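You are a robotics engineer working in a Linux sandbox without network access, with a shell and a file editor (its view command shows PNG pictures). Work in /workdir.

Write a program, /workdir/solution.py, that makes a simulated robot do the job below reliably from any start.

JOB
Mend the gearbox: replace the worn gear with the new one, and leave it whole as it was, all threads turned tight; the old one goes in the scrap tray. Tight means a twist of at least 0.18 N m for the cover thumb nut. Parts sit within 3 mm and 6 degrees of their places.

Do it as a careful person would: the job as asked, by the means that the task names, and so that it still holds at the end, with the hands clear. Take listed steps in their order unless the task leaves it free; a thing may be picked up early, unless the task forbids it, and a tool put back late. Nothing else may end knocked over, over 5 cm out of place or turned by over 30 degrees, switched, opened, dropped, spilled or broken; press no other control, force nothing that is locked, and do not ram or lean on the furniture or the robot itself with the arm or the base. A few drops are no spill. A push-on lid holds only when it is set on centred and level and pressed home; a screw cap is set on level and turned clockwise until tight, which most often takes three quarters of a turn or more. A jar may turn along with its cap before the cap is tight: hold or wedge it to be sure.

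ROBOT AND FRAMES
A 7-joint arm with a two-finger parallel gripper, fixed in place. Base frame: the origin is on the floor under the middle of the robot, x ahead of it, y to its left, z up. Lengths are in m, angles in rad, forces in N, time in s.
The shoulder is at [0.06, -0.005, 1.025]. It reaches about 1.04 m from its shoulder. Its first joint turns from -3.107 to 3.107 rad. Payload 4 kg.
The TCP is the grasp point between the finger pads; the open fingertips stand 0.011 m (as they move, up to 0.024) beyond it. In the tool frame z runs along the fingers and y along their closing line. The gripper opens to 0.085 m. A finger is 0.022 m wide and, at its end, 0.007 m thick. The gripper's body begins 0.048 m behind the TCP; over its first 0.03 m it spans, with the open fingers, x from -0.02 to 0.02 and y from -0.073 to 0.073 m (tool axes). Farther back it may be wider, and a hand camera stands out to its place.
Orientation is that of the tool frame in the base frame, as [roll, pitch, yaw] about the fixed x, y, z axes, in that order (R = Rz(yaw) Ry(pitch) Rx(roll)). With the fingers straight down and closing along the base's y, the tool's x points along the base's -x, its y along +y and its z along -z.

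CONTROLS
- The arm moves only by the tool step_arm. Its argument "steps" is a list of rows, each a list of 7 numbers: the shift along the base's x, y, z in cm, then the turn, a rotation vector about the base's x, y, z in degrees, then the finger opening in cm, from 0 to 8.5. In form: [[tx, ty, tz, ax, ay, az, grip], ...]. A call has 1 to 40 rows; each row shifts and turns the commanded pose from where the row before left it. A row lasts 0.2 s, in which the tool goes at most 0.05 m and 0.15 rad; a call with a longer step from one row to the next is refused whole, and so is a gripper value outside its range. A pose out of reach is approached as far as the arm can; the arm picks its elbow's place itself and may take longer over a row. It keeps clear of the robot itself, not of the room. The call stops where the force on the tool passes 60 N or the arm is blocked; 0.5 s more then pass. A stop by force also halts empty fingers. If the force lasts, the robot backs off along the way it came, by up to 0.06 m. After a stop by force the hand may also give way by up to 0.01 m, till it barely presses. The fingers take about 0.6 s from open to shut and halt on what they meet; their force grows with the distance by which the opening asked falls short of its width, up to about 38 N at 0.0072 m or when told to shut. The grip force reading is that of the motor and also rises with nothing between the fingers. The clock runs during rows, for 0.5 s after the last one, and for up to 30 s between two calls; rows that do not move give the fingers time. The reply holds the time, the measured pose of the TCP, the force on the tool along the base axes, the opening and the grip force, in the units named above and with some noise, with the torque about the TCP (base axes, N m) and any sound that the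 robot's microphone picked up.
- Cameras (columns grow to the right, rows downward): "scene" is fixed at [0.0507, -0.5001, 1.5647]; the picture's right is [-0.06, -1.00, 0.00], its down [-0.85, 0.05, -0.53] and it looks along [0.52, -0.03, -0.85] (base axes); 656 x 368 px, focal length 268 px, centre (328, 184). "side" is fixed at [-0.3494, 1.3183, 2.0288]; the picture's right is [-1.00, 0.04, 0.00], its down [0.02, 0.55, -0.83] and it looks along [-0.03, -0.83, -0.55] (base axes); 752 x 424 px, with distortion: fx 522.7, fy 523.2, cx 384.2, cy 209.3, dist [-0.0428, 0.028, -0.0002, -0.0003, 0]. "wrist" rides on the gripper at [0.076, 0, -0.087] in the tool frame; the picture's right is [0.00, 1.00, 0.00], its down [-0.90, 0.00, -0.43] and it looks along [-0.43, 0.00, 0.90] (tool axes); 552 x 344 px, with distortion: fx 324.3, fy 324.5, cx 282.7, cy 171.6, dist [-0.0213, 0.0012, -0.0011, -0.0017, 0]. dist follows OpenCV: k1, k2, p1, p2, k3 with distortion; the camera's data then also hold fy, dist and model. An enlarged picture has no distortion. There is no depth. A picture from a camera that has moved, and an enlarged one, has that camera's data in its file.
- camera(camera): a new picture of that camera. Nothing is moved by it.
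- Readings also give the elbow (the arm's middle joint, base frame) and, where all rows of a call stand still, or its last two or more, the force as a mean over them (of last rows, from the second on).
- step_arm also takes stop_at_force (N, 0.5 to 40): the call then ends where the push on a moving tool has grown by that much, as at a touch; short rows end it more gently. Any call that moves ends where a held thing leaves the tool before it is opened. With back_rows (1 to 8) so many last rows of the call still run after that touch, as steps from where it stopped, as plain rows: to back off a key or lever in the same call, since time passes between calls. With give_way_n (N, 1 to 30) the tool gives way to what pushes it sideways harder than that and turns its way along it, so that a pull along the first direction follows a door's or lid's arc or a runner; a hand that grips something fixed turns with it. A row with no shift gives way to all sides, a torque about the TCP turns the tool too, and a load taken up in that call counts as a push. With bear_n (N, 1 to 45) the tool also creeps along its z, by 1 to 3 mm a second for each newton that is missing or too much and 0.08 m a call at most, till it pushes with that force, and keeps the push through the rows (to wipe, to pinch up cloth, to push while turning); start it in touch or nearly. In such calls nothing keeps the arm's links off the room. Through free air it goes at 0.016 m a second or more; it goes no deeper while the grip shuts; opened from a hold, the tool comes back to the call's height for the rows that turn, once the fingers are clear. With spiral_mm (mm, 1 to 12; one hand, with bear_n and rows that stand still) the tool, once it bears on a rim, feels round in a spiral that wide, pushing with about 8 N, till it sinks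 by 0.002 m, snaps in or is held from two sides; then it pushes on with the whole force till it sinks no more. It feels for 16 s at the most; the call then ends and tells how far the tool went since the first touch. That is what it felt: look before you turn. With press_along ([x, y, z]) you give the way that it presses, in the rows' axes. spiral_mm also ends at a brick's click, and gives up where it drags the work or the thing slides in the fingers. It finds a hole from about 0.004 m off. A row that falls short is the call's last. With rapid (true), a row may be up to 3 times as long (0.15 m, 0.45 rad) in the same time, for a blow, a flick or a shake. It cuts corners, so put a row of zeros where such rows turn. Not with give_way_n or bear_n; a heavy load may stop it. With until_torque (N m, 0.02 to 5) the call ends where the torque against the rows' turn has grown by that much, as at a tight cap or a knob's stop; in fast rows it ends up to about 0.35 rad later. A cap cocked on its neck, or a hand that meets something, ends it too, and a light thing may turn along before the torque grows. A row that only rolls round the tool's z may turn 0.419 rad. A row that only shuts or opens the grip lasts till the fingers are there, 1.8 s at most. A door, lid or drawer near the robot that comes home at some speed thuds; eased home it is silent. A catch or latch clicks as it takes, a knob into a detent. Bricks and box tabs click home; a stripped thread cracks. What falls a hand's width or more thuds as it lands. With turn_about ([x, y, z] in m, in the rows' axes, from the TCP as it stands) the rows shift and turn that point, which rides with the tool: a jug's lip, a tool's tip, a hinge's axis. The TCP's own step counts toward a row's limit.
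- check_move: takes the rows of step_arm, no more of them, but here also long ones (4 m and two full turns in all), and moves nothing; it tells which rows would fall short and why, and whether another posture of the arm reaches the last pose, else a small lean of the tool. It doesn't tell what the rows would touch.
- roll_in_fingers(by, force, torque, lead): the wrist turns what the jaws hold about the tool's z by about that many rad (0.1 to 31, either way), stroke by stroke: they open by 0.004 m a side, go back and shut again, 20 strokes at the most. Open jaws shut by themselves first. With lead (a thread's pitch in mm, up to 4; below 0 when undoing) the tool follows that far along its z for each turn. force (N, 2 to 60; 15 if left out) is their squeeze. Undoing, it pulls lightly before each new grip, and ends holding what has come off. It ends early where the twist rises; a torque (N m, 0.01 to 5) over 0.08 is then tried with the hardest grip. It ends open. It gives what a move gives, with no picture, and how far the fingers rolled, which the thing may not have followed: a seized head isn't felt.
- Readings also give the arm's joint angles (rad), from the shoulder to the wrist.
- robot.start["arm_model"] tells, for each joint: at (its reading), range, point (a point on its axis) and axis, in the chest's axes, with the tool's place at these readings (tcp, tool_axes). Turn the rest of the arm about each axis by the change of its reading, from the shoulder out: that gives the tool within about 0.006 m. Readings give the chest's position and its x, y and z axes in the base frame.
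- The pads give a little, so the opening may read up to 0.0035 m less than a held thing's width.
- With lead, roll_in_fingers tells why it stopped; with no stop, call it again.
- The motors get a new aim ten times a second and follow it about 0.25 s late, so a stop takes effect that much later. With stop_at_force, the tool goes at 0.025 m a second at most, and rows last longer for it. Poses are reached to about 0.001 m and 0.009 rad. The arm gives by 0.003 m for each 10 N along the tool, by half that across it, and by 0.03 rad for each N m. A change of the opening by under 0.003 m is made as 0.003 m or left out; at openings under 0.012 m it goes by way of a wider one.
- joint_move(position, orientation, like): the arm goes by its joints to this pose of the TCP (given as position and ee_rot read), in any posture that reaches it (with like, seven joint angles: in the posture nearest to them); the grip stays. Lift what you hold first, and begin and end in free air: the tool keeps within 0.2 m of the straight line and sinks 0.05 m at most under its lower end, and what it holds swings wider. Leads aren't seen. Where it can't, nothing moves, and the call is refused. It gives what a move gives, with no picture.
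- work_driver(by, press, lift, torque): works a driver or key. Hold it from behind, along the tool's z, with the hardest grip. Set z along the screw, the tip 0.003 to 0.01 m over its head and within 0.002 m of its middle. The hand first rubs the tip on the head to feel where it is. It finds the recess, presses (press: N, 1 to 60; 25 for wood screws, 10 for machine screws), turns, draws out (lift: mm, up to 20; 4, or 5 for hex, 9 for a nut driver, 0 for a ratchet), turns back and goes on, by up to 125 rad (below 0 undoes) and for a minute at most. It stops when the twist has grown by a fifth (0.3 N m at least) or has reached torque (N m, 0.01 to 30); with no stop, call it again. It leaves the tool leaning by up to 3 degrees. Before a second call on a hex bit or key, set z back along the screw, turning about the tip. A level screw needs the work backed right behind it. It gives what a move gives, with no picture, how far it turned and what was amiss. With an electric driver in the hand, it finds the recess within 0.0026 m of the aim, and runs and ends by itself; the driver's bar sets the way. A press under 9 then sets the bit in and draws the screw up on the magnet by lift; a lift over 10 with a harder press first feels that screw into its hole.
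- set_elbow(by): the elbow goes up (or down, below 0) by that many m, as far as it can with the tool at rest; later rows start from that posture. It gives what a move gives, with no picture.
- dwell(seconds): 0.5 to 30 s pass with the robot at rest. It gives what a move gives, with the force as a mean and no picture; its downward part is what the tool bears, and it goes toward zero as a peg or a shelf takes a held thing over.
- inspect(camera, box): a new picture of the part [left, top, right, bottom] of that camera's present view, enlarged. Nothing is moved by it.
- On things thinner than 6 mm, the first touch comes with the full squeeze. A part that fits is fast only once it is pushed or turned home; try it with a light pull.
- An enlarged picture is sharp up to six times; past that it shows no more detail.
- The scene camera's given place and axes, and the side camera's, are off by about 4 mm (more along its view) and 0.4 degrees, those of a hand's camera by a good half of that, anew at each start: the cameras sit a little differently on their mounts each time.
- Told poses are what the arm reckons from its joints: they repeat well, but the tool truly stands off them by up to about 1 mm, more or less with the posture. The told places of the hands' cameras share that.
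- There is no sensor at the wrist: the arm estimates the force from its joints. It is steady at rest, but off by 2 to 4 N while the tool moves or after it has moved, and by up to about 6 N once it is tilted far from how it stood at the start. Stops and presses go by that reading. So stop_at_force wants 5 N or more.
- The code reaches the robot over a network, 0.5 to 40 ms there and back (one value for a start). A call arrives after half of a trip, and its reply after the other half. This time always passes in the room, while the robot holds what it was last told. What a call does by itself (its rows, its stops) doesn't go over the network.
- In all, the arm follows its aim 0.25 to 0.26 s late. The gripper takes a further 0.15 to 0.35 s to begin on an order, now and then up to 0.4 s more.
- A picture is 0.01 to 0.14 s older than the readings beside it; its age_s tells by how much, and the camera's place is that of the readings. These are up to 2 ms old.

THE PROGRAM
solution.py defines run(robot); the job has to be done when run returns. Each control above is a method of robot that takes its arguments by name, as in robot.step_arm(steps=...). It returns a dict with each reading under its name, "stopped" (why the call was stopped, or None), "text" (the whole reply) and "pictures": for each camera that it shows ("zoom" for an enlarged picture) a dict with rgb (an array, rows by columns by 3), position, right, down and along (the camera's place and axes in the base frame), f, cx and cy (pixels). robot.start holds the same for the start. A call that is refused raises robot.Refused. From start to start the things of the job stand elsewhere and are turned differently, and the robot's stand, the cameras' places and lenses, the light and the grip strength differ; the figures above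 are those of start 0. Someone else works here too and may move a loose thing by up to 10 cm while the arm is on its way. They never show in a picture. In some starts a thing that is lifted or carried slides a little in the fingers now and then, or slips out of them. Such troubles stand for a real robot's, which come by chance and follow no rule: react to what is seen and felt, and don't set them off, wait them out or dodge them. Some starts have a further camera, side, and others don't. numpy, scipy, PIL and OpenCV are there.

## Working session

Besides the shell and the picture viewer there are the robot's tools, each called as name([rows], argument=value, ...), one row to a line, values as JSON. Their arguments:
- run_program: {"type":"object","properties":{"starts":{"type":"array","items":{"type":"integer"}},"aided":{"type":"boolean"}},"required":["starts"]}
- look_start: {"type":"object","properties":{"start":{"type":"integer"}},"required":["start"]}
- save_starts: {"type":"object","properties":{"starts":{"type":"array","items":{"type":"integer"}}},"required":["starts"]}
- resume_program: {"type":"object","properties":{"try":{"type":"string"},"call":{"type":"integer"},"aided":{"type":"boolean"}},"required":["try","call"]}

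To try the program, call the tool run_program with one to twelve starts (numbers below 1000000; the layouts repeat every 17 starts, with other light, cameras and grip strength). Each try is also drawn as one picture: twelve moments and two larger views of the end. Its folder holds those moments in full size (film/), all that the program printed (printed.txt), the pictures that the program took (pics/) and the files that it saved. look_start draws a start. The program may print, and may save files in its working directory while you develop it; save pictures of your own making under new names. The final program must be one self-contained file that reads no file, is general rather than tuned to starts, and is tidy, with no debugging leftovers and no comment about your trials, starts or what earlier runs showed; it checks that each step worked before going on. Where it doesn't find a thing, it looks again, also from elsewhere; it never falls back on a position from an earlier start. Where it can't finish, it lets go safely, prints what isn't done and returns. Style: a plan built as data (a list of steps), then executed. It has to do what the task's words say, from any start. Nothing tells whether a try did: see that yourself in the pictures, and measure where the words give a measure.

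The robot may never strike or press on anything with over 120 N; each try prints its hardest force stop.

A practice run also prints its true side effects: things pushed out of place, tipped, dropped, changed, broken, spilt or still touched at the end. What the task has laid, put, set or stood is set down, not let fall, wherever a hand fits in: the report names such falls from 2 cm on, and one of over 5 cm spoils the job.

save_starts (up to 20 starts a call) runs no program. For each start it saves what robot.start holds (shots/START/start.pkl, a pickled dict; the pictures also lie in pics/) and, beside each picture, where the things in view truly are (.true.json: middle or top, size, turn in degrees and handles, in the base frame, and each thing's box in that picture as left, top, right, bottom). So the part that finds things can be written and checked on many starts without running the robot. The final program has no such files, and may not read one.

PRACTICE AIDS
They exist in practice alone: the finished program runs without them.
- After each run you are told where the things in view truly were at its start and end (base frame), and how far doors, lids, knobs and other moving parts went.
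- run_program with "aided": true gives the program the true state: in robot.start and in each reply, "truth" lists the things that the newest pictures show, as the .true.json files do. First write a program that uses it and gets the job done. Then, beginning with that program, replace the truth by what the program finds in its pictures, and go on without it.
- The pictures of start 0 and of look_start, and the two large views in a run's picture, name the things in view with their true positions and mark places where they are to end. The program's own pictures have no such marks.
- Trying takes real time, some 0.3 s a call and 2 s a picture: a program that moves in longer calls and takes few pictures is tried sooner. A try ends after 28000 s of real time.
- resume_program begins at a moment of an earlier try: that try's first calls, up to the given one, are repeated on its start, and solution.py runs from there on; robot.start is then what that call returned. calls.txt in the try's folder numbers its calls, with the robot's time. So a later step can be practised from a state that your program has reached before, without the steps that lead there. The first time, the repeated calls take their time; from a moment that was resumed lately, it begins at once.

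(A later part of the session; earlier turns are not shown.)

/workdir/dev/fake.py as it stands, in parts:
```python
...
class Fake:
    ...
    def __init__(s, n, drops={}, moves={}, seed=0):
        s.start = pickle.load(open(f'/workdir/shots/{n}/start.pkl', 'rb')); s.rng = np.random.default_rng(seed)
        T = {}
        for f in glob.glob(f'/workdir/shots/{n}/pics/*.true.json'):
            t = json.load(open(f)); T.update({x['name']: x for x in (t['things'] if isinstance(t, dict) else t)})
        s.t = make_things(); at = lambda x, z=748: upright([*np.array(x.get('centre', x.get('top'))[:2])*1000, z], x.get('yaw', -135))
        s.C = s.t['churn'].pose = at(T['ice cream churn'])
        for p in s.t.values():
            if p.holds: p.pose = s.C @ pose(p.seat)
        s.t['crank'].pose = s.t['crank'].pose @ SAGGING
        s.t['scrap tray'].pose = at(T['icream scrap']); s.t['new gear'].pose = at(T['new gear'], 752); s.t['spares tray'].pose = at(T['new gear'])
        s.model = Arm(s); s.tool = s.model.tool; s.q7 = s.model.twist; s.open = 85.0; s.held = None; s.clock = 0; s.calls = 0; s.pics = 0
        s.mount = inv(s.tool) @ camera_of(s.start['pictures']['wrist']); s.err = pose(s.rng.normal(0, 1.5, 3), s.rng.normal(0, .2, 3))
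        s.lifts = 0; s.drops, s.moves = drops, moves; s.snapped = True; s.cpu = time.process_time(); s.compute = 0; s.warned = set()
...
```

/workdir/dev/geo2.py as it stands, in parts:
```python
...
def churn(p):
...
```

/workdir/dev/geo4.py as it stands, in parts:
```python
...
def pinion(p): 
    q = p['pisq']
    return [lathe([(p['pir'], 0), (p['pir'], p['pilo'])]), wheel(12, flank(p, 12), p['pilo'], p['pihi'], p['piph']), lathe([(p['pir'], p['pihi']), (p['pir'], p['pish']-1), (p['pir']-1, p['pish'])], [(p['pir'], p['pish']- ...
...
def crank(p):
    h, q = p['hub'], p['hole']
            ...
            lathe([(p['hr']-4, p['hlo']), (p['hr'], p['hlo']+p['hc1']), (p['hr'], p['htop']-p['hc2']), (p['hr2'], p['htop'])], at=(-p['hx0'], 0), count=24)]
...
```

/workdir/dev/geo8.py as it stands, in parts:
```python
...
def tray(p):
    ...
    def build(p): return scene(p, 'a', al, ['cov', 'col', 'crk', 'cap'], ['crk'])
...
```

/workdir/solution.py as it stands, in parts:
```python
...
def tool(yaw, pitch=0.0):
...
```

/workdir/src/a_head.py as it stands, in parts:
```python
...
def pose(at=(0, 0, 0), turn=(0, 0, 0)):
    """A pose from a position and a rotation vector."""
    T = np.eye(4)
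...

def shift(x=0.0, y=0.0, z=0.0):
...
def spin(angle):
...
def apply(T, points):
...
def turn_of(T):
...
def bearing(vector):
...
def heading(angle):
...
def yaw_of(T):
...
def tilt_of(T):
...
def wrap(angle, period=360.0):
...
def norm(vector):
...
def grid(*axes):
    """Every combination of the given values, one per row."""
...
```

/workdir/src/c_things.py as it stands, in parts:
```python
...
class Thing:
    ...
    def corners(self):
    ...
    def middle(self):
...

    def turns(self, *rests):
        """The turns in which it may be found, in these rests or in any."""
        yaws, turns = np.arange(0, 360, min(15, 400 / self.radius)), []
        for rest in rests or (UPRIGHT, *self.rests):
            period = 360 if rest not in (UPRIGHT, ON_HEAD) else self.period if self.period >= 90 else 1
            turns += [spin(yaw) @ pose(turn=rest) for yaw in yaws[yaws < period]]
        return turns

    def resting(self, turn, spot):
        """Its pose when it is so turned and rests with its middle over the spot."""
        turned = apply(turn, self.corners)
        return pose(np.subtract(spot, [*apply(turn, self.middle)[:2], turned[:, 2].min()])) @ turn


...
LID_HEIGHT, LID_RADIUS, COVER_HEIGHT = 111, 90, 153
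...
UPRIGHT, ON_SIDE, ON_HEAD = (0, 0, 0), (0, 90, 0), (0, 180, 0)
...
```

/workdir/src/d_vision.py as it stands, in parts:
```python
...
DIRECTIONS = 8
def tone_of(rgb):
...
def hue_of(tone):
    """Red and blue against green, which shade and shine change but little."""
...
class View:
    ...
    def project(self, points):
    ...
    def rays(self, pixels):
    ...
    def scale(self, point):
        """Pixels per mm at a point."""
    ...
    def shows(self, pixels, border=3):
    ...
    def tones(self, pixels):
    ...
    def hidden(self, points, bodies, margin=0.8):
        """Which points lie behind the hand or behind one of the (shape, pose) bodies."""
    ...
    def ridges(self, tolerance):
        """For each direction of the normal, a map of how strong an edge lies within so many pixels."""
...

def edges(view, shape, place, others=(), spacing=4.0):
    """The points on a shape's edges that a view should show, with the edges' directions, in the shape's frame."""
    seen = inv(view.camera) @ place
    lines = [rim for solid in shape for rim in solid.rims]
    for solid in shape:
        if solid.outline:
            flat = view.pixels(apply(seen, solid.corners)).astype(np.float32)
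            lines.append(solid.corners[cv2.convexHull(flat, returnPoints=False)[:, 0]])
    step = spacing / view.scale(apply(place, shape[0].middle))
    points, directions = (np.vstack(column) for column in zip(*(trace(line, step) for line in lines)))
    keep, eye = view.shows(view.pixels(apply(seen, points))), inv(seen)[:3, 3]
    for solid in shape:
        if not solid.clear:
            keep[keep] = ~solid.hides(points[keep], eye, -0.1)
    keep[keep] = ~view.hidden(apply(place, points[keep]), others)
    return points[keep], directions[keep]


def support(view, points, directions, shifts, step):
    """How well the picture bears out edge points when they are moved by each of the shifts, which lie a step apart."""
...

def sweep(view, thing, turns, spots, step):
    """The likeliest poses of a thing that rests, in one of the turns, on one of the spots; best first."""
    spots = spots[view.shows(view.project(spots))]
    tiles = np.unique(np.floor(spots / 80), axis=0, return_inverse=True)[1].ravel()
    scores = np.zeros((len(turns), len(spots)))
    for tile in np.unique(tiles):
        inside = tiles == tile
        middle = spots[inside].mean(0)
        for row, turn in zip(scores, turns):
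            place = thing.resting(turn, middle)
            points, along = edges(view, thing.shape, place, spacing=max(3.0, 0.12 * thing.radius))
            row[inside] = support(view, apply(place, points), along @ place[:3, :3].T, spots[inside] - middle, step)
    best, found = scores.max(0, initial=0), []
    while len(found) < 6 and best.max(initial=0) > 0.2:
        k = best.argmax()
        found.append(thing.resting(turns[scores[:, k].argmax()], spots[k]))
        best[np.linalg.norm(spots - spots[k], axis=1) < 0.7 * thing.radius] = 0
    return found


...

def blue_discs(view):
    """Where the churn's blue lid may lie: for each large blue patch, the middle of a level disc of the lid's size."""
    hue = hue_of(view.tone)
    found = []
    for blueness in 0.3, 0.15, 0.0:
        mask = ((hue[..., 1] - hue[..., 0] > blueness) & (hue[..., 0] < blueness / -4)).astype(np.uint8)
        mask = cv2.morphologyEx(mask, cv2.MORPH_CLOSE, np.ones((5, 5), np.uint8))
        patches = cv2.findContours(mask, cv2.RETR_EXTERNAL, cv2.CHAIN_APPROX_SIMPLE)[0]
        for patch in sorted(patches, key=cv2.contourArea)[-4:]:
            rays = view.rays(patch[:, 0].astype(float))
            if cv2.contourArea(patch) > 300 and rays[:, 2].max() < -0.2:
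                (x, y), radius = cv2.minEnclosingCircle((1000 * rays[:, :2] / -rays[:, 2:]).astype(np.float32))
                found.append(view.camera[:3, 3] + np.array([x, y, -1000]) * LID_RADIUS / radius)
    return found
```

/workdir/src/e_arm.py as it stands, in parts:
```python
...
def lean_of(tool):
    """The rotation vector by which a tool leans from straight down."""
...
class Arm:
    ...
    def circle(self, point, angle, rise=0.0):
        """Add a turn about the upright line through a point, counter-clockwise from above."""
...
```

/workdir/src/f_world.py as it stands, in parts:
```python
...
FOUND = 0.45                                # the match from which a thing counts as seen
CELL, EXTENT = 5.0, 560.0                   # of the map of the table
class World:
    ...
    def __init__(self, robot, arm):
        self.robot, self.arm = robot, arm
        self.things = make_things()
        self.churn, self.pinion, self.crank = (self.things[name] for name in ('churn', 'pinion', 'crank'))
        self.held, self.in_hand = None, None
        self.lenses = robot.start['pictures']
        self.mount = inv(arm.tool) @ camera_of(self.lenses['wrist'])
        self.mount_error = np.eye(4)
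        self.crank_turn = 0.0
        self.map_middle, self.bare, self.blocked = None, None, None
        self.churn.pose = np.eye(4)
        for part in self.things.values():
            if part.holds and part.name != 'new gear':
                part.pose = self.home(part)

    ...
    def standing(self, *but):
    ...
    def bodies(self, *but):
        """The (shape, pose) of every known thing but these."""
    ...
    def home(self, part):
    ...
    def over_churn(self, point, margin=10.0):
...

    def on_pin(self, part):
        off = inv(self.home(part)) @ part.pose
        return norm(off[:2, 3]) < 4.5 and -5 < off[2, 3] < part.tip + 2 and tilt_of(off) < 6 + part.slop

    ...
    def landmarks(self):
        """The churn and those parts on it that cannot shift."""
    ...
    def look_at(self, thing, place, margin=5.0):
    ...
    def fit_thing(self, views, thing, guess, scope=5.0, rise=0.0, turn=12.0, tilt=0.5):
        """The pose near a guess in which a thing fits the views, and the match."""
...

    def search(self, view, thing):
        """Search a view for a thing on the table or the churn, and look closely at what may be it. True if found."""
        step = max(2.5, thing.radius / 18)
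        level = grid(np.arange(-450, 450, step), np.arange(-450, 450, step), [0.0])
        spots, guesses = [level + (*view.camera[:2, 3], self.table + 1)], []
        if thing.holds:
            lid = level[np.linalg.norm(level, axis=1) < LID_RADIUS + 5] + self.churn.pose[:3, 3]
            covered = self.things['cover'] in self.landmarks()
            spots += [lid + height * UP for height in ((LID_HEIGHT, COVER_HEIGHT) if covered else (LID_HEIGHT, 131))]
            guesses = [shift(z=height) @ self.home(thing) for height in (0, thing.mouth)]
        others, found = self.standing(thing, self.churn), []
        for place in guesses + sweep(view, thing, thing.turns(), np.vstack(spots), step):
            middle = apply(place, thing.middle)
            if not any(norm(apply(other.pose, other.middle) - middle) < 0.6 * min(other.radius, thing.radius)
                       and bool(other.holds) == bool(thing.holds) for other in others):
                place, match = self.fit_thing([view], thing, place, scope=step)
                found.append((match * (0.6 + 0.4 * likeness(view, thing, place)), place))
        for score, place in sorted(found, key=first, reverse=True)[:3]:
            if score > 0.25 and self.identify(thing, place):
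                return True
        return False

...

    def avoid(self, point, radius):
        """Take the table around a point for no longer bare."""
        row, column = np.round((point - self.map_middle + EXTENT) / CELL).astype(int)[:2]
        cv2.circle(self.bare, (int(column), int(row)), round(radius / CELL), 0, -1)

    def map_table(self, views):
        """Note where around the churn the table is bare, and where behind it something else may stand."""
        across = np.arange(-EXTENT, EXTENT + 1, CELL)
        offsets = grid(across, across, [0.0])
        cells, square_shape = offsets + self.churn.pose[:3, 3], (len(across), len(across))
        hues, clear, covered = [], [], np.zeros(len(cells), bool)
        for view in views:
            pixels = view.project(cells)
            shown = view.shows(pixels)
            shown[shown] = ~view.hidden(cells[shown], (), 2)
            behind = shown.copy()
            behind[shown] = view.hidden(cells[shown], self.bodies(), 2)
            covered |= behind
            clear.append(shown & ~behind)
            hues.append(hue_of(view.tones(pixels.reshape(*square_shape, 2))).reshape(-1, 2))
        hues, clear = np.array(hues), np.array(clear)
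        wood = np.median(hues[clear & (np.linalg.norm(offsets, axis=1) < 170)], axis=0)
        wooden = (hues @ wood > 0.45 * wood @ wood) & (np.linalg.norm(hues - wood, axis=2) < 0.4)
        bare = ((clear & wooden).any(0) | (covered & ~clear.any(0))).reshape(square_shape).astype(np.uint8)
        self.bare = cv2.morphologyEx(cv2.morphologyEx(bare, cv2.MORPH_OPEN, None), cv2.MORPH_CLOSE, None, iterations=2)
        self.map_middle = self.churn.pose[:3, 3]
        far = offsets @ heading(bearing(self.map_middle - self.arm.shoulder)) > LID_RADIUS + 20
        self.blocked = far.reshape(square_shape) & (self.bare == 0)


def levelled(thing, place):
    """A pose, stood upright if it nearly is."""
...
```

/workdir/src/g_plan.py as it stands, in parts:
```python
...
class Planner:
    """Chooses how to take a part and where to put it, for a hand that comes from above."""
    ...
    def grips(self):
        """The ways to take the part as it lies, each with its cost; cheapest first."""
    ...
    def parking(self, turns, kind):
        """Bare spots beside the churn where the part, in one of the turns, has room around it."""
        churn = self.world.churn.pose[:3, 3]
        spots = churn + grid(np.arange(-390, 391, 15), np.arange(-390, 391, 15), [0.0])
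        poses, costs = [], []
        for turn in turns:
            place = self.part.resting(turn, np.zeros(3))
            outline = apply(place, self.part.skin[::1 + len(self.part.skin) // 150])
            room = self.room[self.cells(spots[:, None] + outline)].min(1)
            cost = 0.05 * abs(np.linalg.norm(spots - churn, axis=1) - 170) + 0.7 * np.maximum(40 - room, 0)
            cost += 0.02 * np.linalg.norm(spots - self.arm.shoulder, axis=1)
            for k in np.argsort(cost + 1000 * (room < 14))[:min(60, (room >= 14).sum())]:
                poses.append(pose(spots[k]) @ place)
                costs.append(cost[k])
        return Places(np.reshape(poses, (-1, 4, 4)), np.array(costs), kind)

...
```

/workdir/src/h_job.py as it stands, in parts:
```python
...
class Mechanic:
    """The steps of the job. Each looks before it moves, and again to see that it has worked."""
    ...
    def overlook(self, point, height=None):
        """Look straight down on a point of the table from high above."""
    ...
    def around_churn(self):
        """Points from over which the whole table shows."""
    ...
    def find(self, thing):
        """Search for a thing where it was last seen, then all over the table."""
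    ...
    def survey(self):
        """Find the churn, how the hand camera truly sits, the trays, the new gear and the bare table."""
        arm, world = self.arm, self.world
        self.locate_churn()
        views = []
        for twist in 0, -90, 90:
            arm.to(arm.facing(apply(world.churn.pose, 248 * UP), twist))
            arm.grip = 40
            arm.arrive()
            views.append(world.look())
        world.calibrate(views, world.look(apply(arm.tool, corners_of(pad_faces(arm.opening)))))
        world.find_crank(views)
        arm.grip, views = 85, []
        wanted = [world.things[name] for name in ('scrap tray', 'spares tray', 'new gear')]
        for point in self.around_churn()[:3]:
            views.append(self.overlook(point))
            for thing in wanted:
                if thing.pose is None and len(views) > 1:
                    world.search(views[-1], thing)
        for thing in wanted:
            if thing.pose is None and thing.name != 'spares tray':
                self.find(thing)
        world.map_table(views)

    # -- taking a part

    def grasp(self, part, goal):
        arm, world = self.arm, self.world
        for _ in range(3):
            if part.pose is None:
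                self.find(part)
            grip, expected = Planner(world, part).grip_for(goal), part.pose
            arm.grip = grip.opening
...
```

View /workdir/view/a.png

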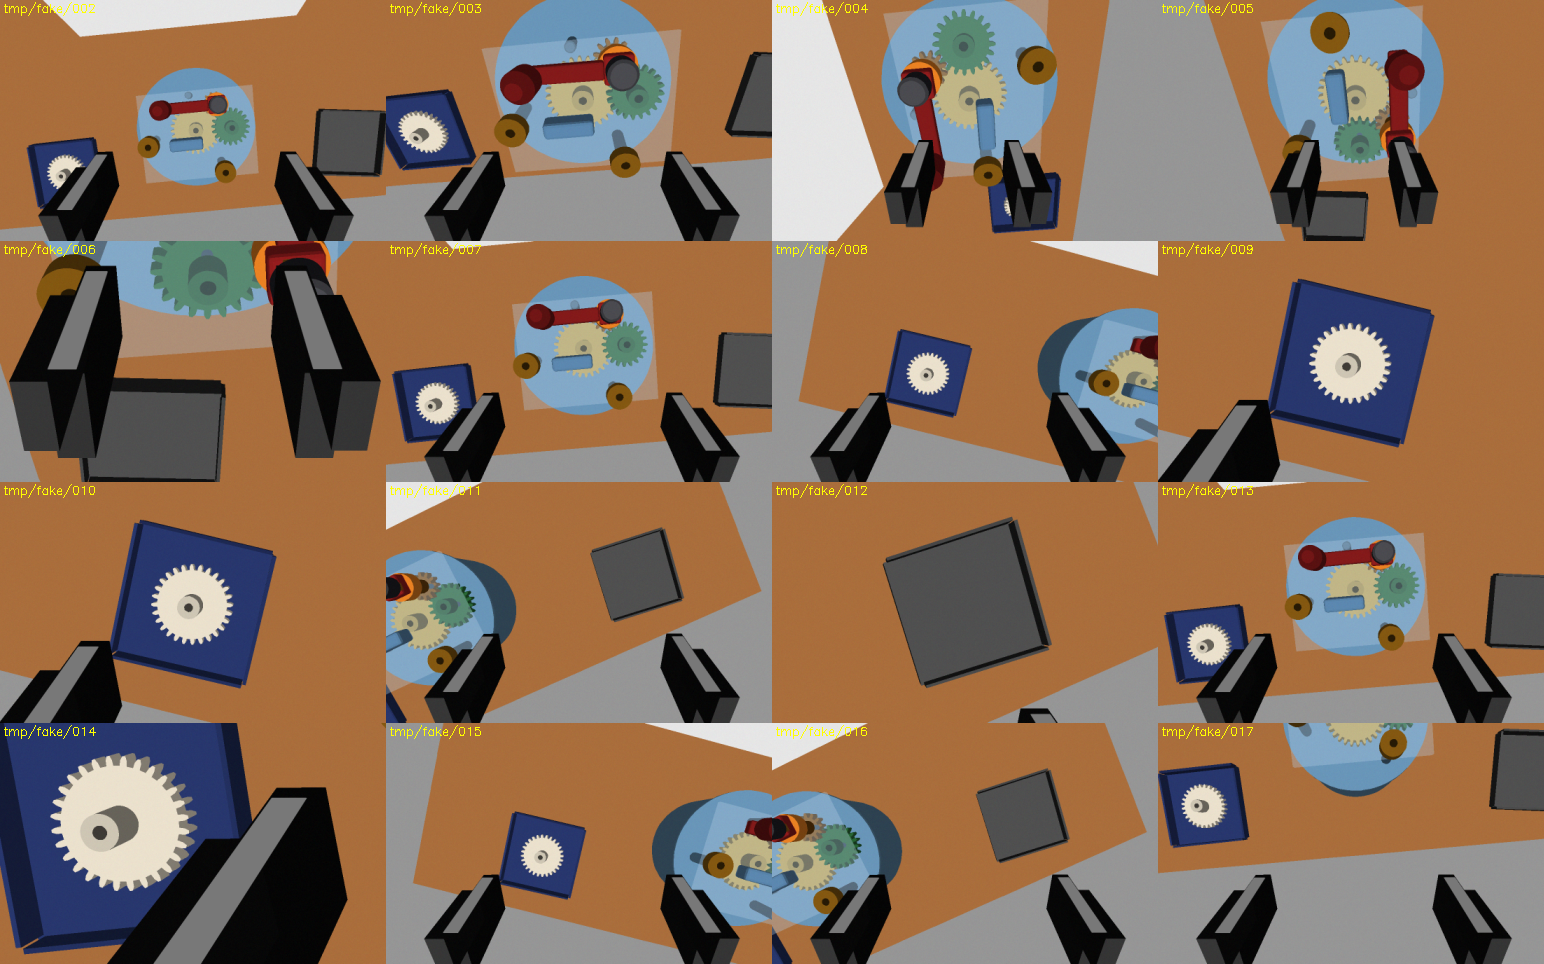

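```bash
cd /workdir; python - <<'E'
s = open('src/d_vision.py').read()
a, b = s.index('def sweep('), s.index('def blue_discs(')
s = s[:a] + '''def sweep(view, thing, turns, spot, scope, step):
    """The likeliest pose of a thing that rests, in one of the turns, within scope of a spot."""
    across = step * np.arange(-round(scope / step), round(scope / step) + 1)
    shifts, found = grid(across, across, [0.0]), []
    spacing = max(3.0, 0.1 * thing.radius * view.scale(spot))
    for turn in turns:
        place = thing.resting(turn, spot)
        points, along = edges(view, thing.shape, place, spacing=spacing, hand=False)
        scores = support(view, apply(place, points), along @ place[:3, :3].T, shifts, step)
        found.append((scores.max(), pose(shifts[scores.argmax()]) @ place))
    return max(found, key=first)[1]


def colour_match(tones, colour):
    """How near (0 to 1) tones come to a colour."""
    own = tone_of(colour)
    return np.exp(-0.5 * ((np.linalg.norm(hue_of(tones) - hue_of(own), axis=-1) / 0.3) ** 2
                          + ((tones - own).mean(-1) / 0.8) ** 2))


def likeness(view, thing, place):
    """How near (0 to 1) the colour that shows at a pose comes to the thing's own."""
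    points = apply(place, [0.6 * corner + 0.4 * solid.middle for solid in thing.shape
                           for corner in solid.corners[::1 + len(solid.corners) // 24]])
    pixels = view.project(points)[view.shows(view.project(points))]
    return float(np.percentile(colour_match(view.tones(pixels[None]), thing.colour), 65)) if len(pixels) else 0.0


def promise(view, thing, known, size):
    """For each pixel, how likely it is to show a thing of that size: by its colour and by unexplained edges all round."""
    unexplained = np.ones(view.size[::-1], np.float32)
    for body in known:
        for pixel in view.project(apply(body[1], edges(view, *body, [b for b in known if b is not body], 3)[0])):
            cv2.circle(unexplained, pixel.round().astype(int).tolist(), 2, 0, -1)
    for shape, place in view.hand:
        for solid in shape:
            outline = cv2.convexHull(view.project(apply(place, solid.corners)).astype(np.int32))
            cv2.fillConvexPoly(unexplained, outline, 0)
            cv2.polylines(unexplained, [outline], True, 0, 9)
    busy = np.array([cv2.GaussianBlur(ridge.clip(0) * unexplained, (0, 0), 0.3 * size) for ridge in view.ridges(1)])
    all_round = np.minimum(busy, np.roll(busy, DIRECTIONS // 2, 0)).mean(0)
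    colour = cv2.GaussianBlur(colour_match(view.tone, thing.colour) * unexplained, (0, 0), 0.15 * size)
    return np.sqrt(all_round) * (0.15 + colour)


''' + s[b:]
s = s.replace("def edges(view, shape, place, others=(), spacing=4.0):", "def edges(view, shape, place, others=(), spacing=4.0, hand=True):")
s = s.replace("    keep[keep] = ~view.hidden(apply(place, points[keep]), others)\n", "    if hand:\n        keep[keep] = ~view.hidden(apply(place, points[keep]), others)\n")
open('src/d_vision.py', 'w').write(s)

s = open('src/c_things.py').read()
a, b = s.index('    def turns(self'), s.index('    def resting(')
s = s[:a] + '''    def turns(self, rest):
        """The turns in which it may be found in a rest."""
        yaws = np.arange(0, 360, min(15, 400 / self.radius))
        phases = np.arange(3) * self.period / 3 if self.period < 90 and rest != ON_SIDE else np.zeros(1)
        if rest in (UPRIGHT, ON_HEAD):
            yaws = yaws[yaws < self.period] if self.period >= 90 else [0]
        return [spin(yaw) @ pose(turn=rest) @ spin(phase) for yaw in yaws for phase in np.unique(phases)]

''' + s[b:]
open('src/c_things.py', 'w').write(s)

s = open('src/f_world.py').read()
a, b = s.index('    def search(self'), s.index('    def avoid(')
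s = s[:a] + '''    def floors(self, view, pixel, thing):
        """The spots, on the table or on the churn, over which a pixel may show a thing."""
        eye, ray = view.camera[:3, 3], view.rays(np.array([pixel], float))[0]
        covered = self.things['cover'] in self.landmarks()
        for height in 1, LID_HEIGHT, 122, COVER_HEIGHT if covered else 134:
            spot = eye + ray * (self.table + height + thing.middle[2] - eye[2]) / min(ray[2], -0.05)
            if height > 1:
                possible = thing.holds and self.over_churn(spot, 0)
            else:
                behind = view.hidden(spot[None], [(self.churn.shape[:2], self.churn.pose)])[0]
                possible = not behind and not self.blocked[self.cell_of(spot)]
            if possible:
                yield spot - thing.middle[2] * UP

    def suspects(self, view, thing):
        """Spots where a view shows something that may be the thing, likeliest first."""
        size = 2 * thing.radius * view.f / (view.camera[2, 3] - self.table)
        scores, spots = promise(view, thing, self.bodies(thing), size), []
        for _ in range(40):
            pixel = cv2.minMaxLoc(scores)[3]
            cv2.circle(scores, pixel, round(0.6 * size), 0, -1)
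            spots += self.floors(view, pixel, thing)
        return spots[:10 if thing.holds else 3]

    def search(self, view, thing):
        """Search a view for a thing, and look closely at what may be it. True if it was found."""
        step, spots = max(2.0, thing.radius / 18), self.suspects(view, thing)
        others = [other for other in self.standing(thing, self.churn) if bool(other.holds) == bool(thing.holds)]
        for rests in [UPRIGHT], thing.rests:
            turns, found = [turn for rest in rests for turn in thing.turns(rest)], []
            guesses = [sweep(view, thing, turns, spot, 0.6 * thing.radius, step) for spot in spots if turns]
            if thing.holds and UPRIGHT in rests:
                guesses += [shift(z=height) @ self.home(thing) for height in (0, thing.mouth)]
            for guess in guesses:
                if all(norm(apply(other.pose, other.middle) - apply(guess, thing.middle))
                       > 0.5 * min(other.radius, thing.radius, 20) for other in others):
                    place, match = self.fit_thing([view], thing, guess, scope=step, turn=4, tilt=2)
                    found.append((match * (0.6 + 0.4 * likeness(view, thing, place)), place))
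            for score, place in sorted(found, key=first, reverse=True)[:2]:
                if score > 0.3 and self.identify(thing, place):
                    return True
        return False

    def identify(self, thing, place):
        """Look closely at what lies near a pose. True if it is the thing, whose pose is then noted."""
        view = self.look_at(thing, place, 10)
        spot = np.r_[apply(place, thing.middle)[:2], apply(place, thing.corners)[:, 2].min()]
        guesses = [place] + [sweep(view, thing, thing.turns(rest), spot, 7, 1.4) for rest in (UPRIGHT, *thing.rests)]
        place, match = max((self.fit_thing([view], thing, guess, scope=2, rise=4 * bool(thing.holds), turn=6, tilt=4)
                            for guess in guesses), key=second)
        twins = [other for other in self.things.values() if other.shape is thing.shape]
        if match < FOUND + 0.05 or likeness(view, thing, place) < max(0.15, *(likeness(view, t, place) for t in twins)):
            return False
        thing.pose = levelled(thing, place)
        return True

    # -- the map of the table

    def cell_of(self, point):
        return tuple(np.round((point - self.map_middle + EXTENT)[:2].clip(0, 2 * EXTENT) / CELL).astype(int).tolist())

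''' + s[b:]
s = s.replace('''        row, column = np.round((point - self.map_middle + EXTENT) / CELL).astype(int)[:2]
        cv2.circle(self.bare, (int(column), int(row)), round(radius / CELL), 0, -1)
''', '''        cv2.circle(self.bare, self.cell_of(point)[::-1], round(radius / CELL), 0, -1)
''')
open('src/f_world.py', 'w').write(s)

s = open('src/h_job.py').read()
a, b = s.index("        arm.grip, views = 85, []"), s.index("    # -- taking a part")
s = s[:a] + '''        arm.grip, views = 85, []
        wanted = [world.things[name] for name in ('scrap tray', 'spares tray', 'new gear')]
        for point in self.around_churn()[:3]:
            views.append(self.overlook(point))
            world.map_table(views)
            for thing in wanted:
                if thing.pose is None and len(views) > 1:
                    world.search(views[-1], thing)
        for thing in wanted[::2]:
            if thing.pose is None:
                self.find(thing)

''' + s[b:]
open('src/h_job.py', 'w').write(s)
E
time PICS=1 timeout 550 python -u dev/fake.py 0
```

```text
Done: look the work over
   t=53 cpu=15 release cap [-148.39 -127.21    0.02] 0 tilt 0 lean 0 twist 34
Done: pull off the cap
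   t=74 cpu=16 release crank [ 160.39 -127.19    0.03] 0 tilt 0 lean 0 twist -67
Done: lift off the crank
   FAKE: hand hits collar [0 3] [ 29.91  34.86 178.2 ]
collar: the fingers missed it
collar: the fingers missed it
collar: the fingers missed it
collar: the fingers missed it
collar: the fingers missed it
collar: the fingers missed it
collar: the fingers missed it
collar: the fingers missed it
collar: the fingers missed it
Stopped: the collar did not get there in 9 tries. Not done: lift off the collar; unscrew the front thumb nut; unscrew the left thumb nut; lift off the cover; take out the pinion; take out the green gear; lay the worn gear in the scrap tray; fit the new gear; fit the green gear; fit the pinion; fit the cover; screw the left thumb nut tight; screw the front thumb nut tight; fit the collar; fit the crank; press on the cap; true up the crank; check the gearbox.
clock 187 compute 33 calls 123 pics 55
   new gear [-270.82  -79.9  -110.  ] [0. 0. 1.] None
   worn gear [-304.18   34.61  114.  ] [0. 0. 7.] None
   green gear [-0.  0.  0.] [0. 0. 0.] None
   pinion [0.01 0.01 0.  ] [-0. -0.  0.] None
   cover [0. 0. 0.] [0. 0. 0.] None
   left nut [-0.  0.  0.] [0. 0. 0.] 1760
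   front nut [-0.  0.  0.] [0. 0. 0.] 1760
   collar [-0.  0.  0.] [0. 0. 0.] None
   crank [ 130.2  -162.05 -165.63] [ 0.  -0.  -0.1] None
   cap [-178.47 -162.02 -176.47] [-0.  0.  0.] None
real	0m43.024s
user	0m42.465s
sys	0m0.624s
```

```bash
cd /workdir; python - <<'E'
s = open('dev/fake.py').read()
s = s.replace("            for p in s.t.values():\n                for h in p.holds:", "            for p in sorted(s.t.values(), key=lambda p: -p.holds[0].width if p.holds else 0):\n                for h in p.holds:")
open('dev/fake.py', 'w').write(s)
s = open('src/g_plan.py').read()
s = s.replace('''        poses, costs = [], []
        for turn in turns:''', '''        outward = (spots - churn) @ heading(bearing(churn - self.arm.shoulder))
        remote = 0.05 * abs(np.linalg.norm(spots - churn, axis=1) - 170) + 0.08 * abs(outward)
        poses, costs = [], []
        for turn in turns:''')
s = s.replace('''            cost = 0.05 * abs(np.linalg.norm(spots - churn, axis=1) - 170) + 0.7 * np.maximum(40 - room, 0)
            cost += 0.02 * np.linalg.norm(spots - self.arm.shoulder, axis=1)
''', '''            cost = remote + 0.7 * np.maximum(36 - room, 0)
''')
open('src/g_plan.py', 'w').write(s)
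E
(PICS=1 timeout 550 python -u dev/fake.py 0 > /tmp/f0.txt 2>&1 &  timeout 550 python -u dev/fake.py 5 > /tmp/f5.txt 2>&1; wait); cut -c1-200 /tmp/f0.txt /tmp/f5.txt | grep -v ^Done
```

```text
   t=53 cpu=16 release cap [180.39 -10.52   0.01] 0 tilt 0 lean 0 twist -39
   t=74 cpu=18 release crank [-198.3    37.75    0.01] 150 tilt 0 lean 0 twist 48
   t=93 cpu=19 release collar [180.37 -74.23  -0.04] 0 tilt 0 lean 0 twist 23
   t=165 cpu=21 release front thumb nut [-275.76   42.3    -0.05] 120 tilt 0 lean 0 twist -42
   t=242 cpu=22 release left thumb nut [180.16  53.02  -0.06] 30 tilt 0 lean 0 twist -85
   t=261 cpu=24 release cover [-428.41   -2.86   -0.05] 90 tilt 0 lean 0 twist -30
   t=280 cpu=25 release pinion [ 127.24 -127.43   -0.06] 0 tilt 0 lean 0 twist 5
   t=298 cpu=26 release green gear [-137.87 -116.78   -0.07] 30 tilt 0 lean 0 twist 6
   t=328 cpu=30 release worn gear [297.6  -71.46   4.06] -90 tilt 0 lean 0 twist 3
new gear: there is no way to take it
new gear: there is no way to take it
new gear: there is no way to take it
new gear: there is no way to take it
new gear: there is no way to take it
new gear: there is no way to take it
new gear: there is no way to take it
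new gear: there is no way to take it
new gear: there is no way to take it
Stopped: the new gear did not get there in 9 tries. Not done: fit the new gear; fit the green gear; fit the pinion; fit the cover; screw the left thumb nut tight; screw the front thumb nut tight; fit 
clock 394 compute 62 calls 187 pics 71
   new gear [-270.82  -79.9  -110.  ] [0. 0. 1.] None
   worn gear [-0.08 -0.07  4.17] [ -0.    -0.   -83.06] None
   green gear [-188.04 -116.78 -113.97] [-0.  0. 30.] None
   pinion [  97.2  -162.5  -113.98] [ 0.   0.  -0.2] None
   cover [-428.43   -3.24 -147.85] [ 0.    0.   90.03] None
   left nut [ 242.44   64.91 -152.97] [ 0.    0.   60.89] 0
   front nut [-309.78   96.34 -152.97] [-0.   0.  81.1] 0
   collar [ 150.39 -108.99 -152.97] [ 0. -0. -0.] None
   crank [-228.38    2.94 -165.48] [  0.    -0.   150.07] None
   cap [ 150.49  -45.31 -176.47] [-0. -0. -0.] None
   t=52 cpu=15 release cap [191.01   0.03  -0.06] 0 tilt 0 lean 7 twist 2
   t=73 cpu=17 release crank [-172.71   15.4    -0.03] -30 tilt 0 lean 0 twist 46
   t=91 cpu=19 release collar [169.85 -84.77  -0.06] -30 tilt 0 lean 7 twist 2
   t=164 cpu=20 release front thumb nut [-159.12  -53.17   -0.06] -120 tilt 0 lean 0 twist 87
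   t=236 cpu=22 release left thumb nut [-116.73 -116.56   -0.06] -90 tilt 0 lean 0 twist 128
   t=260 cpu=23 release cover [-428.44  -66.49   -0.05] 90 tilt 0 lean 1 twist -34
   t=280 cpu=25 release pinion [159.16  52.93  -0.04] -30 tilt 0 lean 8 twist -51
   t=297 cpu=26 release green gear [ 105.95 -127.42   -0.05] -60 tilt 0 lean 0 twist -109
   t=328 cpu=30 release worn gear [297.68 -67.23   4.  ] 60 tilt 0 lean 0 twist -3
new gear: there is no way to take it
new gear: there is no way to take it
new gear: there is no way to take it
new gear: there is no way to take it
new gear: there is no way to take it
new gear: there is no way to take it
new gear: there is no way to take it
new gear: there is no way to take it
new gear: there is no way to take it
Stopped: the new gear did not get there in 9 tries. Not done: fit the new gear; fit the green gear; fit the pinion; fit the cover; screw the left thumb nut tight; screw the front thumb nut tight; fit 
clock 394 compute 61 calls 187 pics 71
   new gear [-275.06  -89.8  -110.  ] [0. 0. 2.] None
   worn gear [-0.04 -0.07  4.2 ] [ 0.   -0.   63.92] None
   green gear [  55.76 -127.47 -113.97] [ -0.    0.  -60.1] None
   pinion [ 129.04   18.   -113.98] [  0.    -0.   -30.03] None
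   cover [-428.4   -66.76 -146.05] [ 0.   -0.   89.98] None
   left nut [ -54.61 -104.79 -153.  ] [  0.    0.  124.9] 0
   front nut [-193.26    0.83 -152.97] [  -0.    -0.  -168.6] 0
   collar [ 139.87 -119.56 -152.96] [  0.  -0. -30.] None
   crank [-202.43  -18.75 -165.15] [  0.    -0.   -30.13] None
   cap [ 161.08  -34.76 -176.46] [-0.  0. -0.] None
```

```bash
cd /workdir; sed -i 's/remote = 0.05 \* abs(np.linalg.norm(spots - churn, axis=1) - 170) + 0.08/remote = 0.12 * abs(np.linalg.norm(spots - churn, axis=1) - 170) + 0.08/' src/g_plan.py; cat > dev/t1.py <<'E'
from fake import *
r = Fake(0); m = Mechanic(r); m.survey(); w = m.world
for n in ('spares tray', 'scrap tray', 'new gear'): o = inv(r.t[n].pose) @ w.things[n].pose; print(n, o[:3,3], turn_of(o))
p = Planner(w, w.things['new gear']); g = p.grips(); print(len(g))
cv2.imwrite('view/a.png', np.hstack([np.clip(p.relief[2], 0, 255), np.clip(p.room*3, 0, 255)]).astype(np.uint8))
E
python dev/t1.py
```

```text
spares tray [0.16 0.23 0.6 ] [  0.     0.   179.99]
scrap tray [-546.56 -202.73    0.53] [  -0.      0.   -172.74]
new gear [ 0.63  0.93 11.29] [-161.2    77.57   -0.19]
396
```

View /workdir/view/a.png

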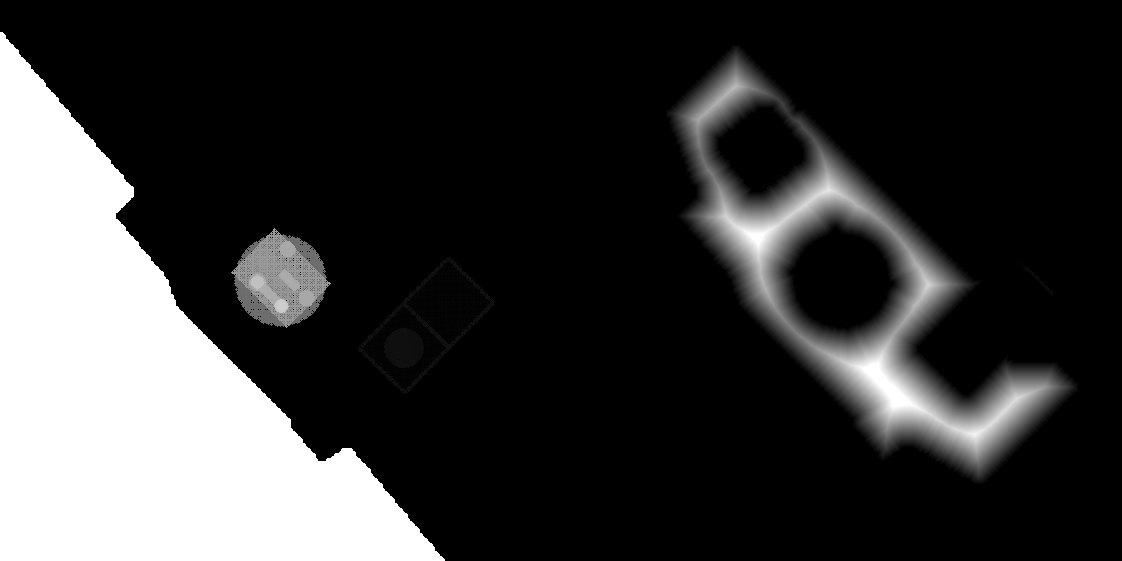

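```bash
cd /workdir; python - <<'E'
s = open('src/f_world.py').read()
a, b = s.index('    def identify(self'), s.index('    # -- the map of the table')
s = s[:a] + '''    def identify(self, thing, place):
        """Look closely at what lies near a pose. True if it is the thing, whose pose is then noted."""
        view, found = self.look_at(thing, place, 10), []
        spot = np.r_[apply(place, thing.middle)[:2], apply(place, thing.corners)[:, 2].min()]
        rise = 4 * self.over_churn(spot + 5 * UP)
        if not rise:
            spot[2] = self.table + TRAY_FLOOR * self.in_tray(spot) * bool(thing.holds)
        for guess in place, *(sweep(view, thing, thing.turns(rest), spot, 7, 1.4) for rest in (UPRIGHT, *thing.rests)):
            place, match = self.fit_thing([view], thing, guess, scope=2, rise=rise, turn=6, tilt=4)
            match -= 0.02 * max(abs(apply(place, thing.corners)[:, 2].min() - spot[2]) - 4 - 2 * rise, 0)
            found.append(((match - 0.3) * len(edges(view, thing.shape, place)[0]) ** 0.5, match, place))
        _, match, place = max(found, key=first)
        twins = [likeness(view, other, place) for other in self.things.values() if other.shape is thing.shape]
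        if match < FOUND + 0.05 or likeness(view, thing, place) < max(0.15, *twins):
            return False
        thing.pose = levelled(thing, place)
        return True

''' + s[b:]
s = s.replace('''    def on_pin(self, part):''', '''    def in_tray(self, point):
        trays = [tray for tray in self.standing(self.churn) if not tray.holds]
        return any(abs(apply(inv(tray.pose), point)[:2]).max() < 62 for tray in trays)

    def on_pin(self, part):''')
s = s.replace("possible = not behind and not self.blocked[self.cell_of(spot)]", "possible = not behind and self.top[self.cell_of(spot)]")
s = s.replace("        self.blocked = far.reshape(square_shape) & (self.bare == 0)\n", """        self.blocked = far.reshape(square_shape) & (self.bare == 0)
        self.top = cv2.fillConvexPoly(np.zeros_like(bare), cv2.convexHull(cv2.findNonZero(self.bare)), 1) & ~self.blocked
""")
s = s.replace("self.map_middle, self.bare, self.blocked = None, None, None", "self.map_middle, self.top, self.bare, self.blocked = None, None, None, None")
open('src/f_world.py', 'w').write(s)
E
cat > dev/hooks.py <<'E'


# ================= DEV HOOKS =================
import pickle as _pk, time as _time, traceback as _tb
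np.set_printoptions(suppress=True, precision=1, linewidth=200)
_T = []
_S = {'clock': 0, 'n': 0, 'm': None, 'truth': None, 'pic': 0}
def _say(*a): _T.append(f"{_S['n']:4d} {_S['clock']:6.1f} " + ' '.join(str(x) for x in a))
def _loc(p): return apply(inv(_S['m'].world.churn.pose), p) if _S['m'] else p
def _desc(T):
    o = inv(_S['m'].world.churn.pose) @ T
    return f'{o[:3, 3]} yaw {yaw_of(o):.1f} tilt {tilt_of(o):.1f}'
class _Tap:
    def __init__(s, robot): s.robot, s.start, s.Refused, s.log = robot, robot.start, robot.Refused, []
    def __getattr__(s, name):
        def call(**kw):
            try: r = getattr(s.robot, name)(**kw)
            except s.Refused as e:
                _say('REFUSED', name, e, kw); s.log.append((name, kw, str(e))); raise
            _S['n'] += 1; _S['clock'] = r.get('clock', _S['clock'])
            slim = dict(r); slim['pictures'] = {c: {k: v for k, v in p.items() if k != 'rgb'} for c, p in (r.get('pictures') or {}).items()}
            s.log.append((name, kw, slim))
            if 'truth' in r: _S['truth'] = r['truth']
            if name == 'step_arm':
                err = (np.array(r['position'])*1000 - _S['m'].arm.aim[:3, 3]) if _S['m'] else 0
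                _say('   step', len(kw['steps']), {k: v for k, v in kw.items() if k != 'steps'} or '', _loc(np.array(r['position'])*1000), 'err', err, 'F', r['contact_force'], 'o', round(r['opening']*1000, 1), 'q7', round(math.degrees(r['joint angles'][-1])), (r['stopped'] or '')[:90], *[v for k, v in r.items() if 'sound' in k or 'hear' in k])
            return r
        return call
_NAMES = {'cap': 'cap', 'crank': 'red churn', 'collar': 'collar', 'cover': 'gear cover', 'pinion': 'pinion', 'green gear': 'green', 'worn gear': 'worn', 'new gear': 'new gear', 'left thumb nut': 'nut', 'front thumb nut': 'nut', 'churn': 'cream churn', 'scrap tray': 'scrap'}
def _vs(thing, T):
    t = _S['truth']
    if t is None or T is None or thing.name not in _NAMES: return ''
    t = t['things'] if isinstance(t, dict) else t
    mid = apply(T, thing.middle)
    c = [(np.array(x.get('centre', x.get('top')))*1000, x) for x in t if _NAMES[thing.name] in x['name']]
    if not c: return ''
    p, x = min(c, key=lambda q: norm(q[0] - mid))
    return f"| est-true {(mid - p) @ _S['m'].world.churn.pose[:3, :3]} dyaw {wrap(yaw_of(T) - x['yaw'], thing.period or 1):.1f} true tilt {x.get('tilt')}"
def _wrap(cls, name, after=None, before=False):
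    old = getattr(cls, name)
    def new(self, *a, **k):
        names = [x.name if isinstance(x, Thing) else x for x in a if isinstance(x, (Thing, str, int, float))]
        if before: _say(name, *names)
        t0 = _time.process_time()
        try: r = old(self, *a, **k)
        except Trouble as e:
            if before: _say(name, 'TROUBLE', e)
            raise
        if after: _say(' ', name, *names, after(self, r, *a), f'({_time.process_time() - t0:.1f}s)')
        return r
    setattr(cls, name, new)
_M = []
_fit = fit
def fit(*a, **k):
    r = _fit(*a, **k); _M.append(round(r[1], 2)); return r
def _ms():
    out = _M[-8:]; _M.clear(); return out
_wrap(World, 'see', lambda w, r, t, *a: f'{r} {_ms()} {_desc(t.pose)} {_vs(t, t.pose)}')
_wrap(World, 'identify', lambda w, r, t, p: f'{r} {_ms()} {_desc(t.pose if r else p)} {_vs(t, t.pose if r else p)}')
_wrap(World, 'search', lambda w, r, v, t: f'{r} {_ms()}')
_wrap(World, 'see_held', lambda w, r: f'{r} {_ms()} {w.held.name} in hand {w.in_hand[:3, 3]} lean {lean_of(inv(w.in_hand))} {_vs(w.held, w.arm.tool @ w.in_hand)}')
_wrap(World, 'see_pinion', lambda w, r: f'{_ms()} {_desc(w.pinion.pose)} {_vs(w.pinion, w.pinion.pose)}')
_wrap(World, 'fit_churn', lambda w, r, *a: f'{r} {_ms()} {w.churn.pose[:3, 3]} yaw {yaw_of(w.churn.pose):.2f} {_vs(w.churn, w.churn.pose)}')
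_wrap(World, 'calibrate', lambda w, r, *a: f'{w.mount_error[:3, 3]} {turn_of(w.mount_error)*10}/10 {w.churn.pose[:3, 3]} {_vs(w.churn, w.churn.pose)}')
_wrap(World, 'find_crank', lambda w, r, *a: f'{max(_M)} {_ms() and ""} {_desc(w.crank.pose)}')
_wrap(Planner, 'grip_for', lambda p, r, *a: f'{r.tool[:3, 3]} lean {lean_of(r.tool)} width {r.width}')
_wrap(Planner, 'place_for', lambda p, r, *a: f'{r[1]} {_desc(r[0])}')
_wrap(Arm, 'lower', lambda a, r, *x: f'height {r:.1f}')
for _n in 'bring grasp lift unscrew screw_on insert turn_home press_cap release back_off find true_up check locate_churn'.split(): _wrap(Mechanic, _n, before=True)
_init = Mechanic.__init__
def _new_init(self, robot): _init(self, robot); _S['m'] = self
Mechanic.__init__ = _new_init
_run = run
def run(robot):
    tap = _Tap(robot)
    try: _run(tap)
    except Exception: print(_tb.format_exc()[-1500:])
    finally:
        open('trace.txt', 'w').write('\n'.join(_T) + '\n')
        start = dict(robot.start)
        _pk.dump((start, tap.log), open('log.pkl', 'wb'))
E
cat > dev/build.sh <<'E'
#!/bin/bash
# build.sh [extra files...] : concatenates src and extras into solution.py
cd /workdir; cat src/*.py "$@" > solution.py; python -m py_compile solution.py && wc -l solution.py; rm -rf __pycache__
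E
chmod +x dev/build.sh; python dev/t1.py; cat > /tmp/x.py <<'E'
PLAN[:] = PLAN[:3]
E
dev/build.sh dev/hooks.py /tmp/x.py
```

```text
spares tray [0.11 0.18 0.07] [ -0.     0.   179.99]
scrap tray [-0.14  0.37  0.18] [  -0.     -0.   -179.98]
new gear [0.19 0.33 0.28] [ -0.     0.   141.47]
707
1767 solution.py
```

```bash
cd /workdir; ls; ls src dev runs | head -80; wc -l src/*; cat dev/build.sh; cat /tmp/x.py
```

```text
dev
pics
runs
shots
solution.py
src
start0
view
dev:
base.py
build.sh
cols.py
fake.py
fit.py
geo1.py
geo2.py
geo3.py
geo4.py
geo5.py
geo6.py
geo7.py
geo8.py
hooks.py
lib.py
mont.py
p_5.json
p_6.json
p_7.json
p_churn.json
p_pads.json
t1.py
t_arm.py
t_scene.py
t_survey.py
topview.py

runs:
002_start0
003_start0
004_start0
005_start0
006_start0
007_start0
008_start0
009_start0
010_start0
011_start0
012_start0
013_start0
014_start0
015_start0
016_start0
017_start0
018_start0
019_start1
019_start14
019_start2
019_start3
019_start5
019_start8

src:
a_head.py
b_solids.py
c_things.py
d_vision.py
e_arm.py
f_world.py
g_plan.py
h_job.py
   92 src/a_head.py
   80 src/b_solids.py
  156 src/c_things.py
  279 src/d_vision.py
  159 src/e_arm.py
  333 src/f_world.py
  186 src/g_plan.py
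  400 src/h_job.py
 1685 total
#!/bin/bash
# build.sh [extra files...] : concatenates src and extras into solution.py
cd /workdir; cat src/*.py "$@" > solution.py; python -m py_compile solution.py && wc -l solution.py; rm -rf __pycache__
PLAN[:] = PLAN[:3]
```

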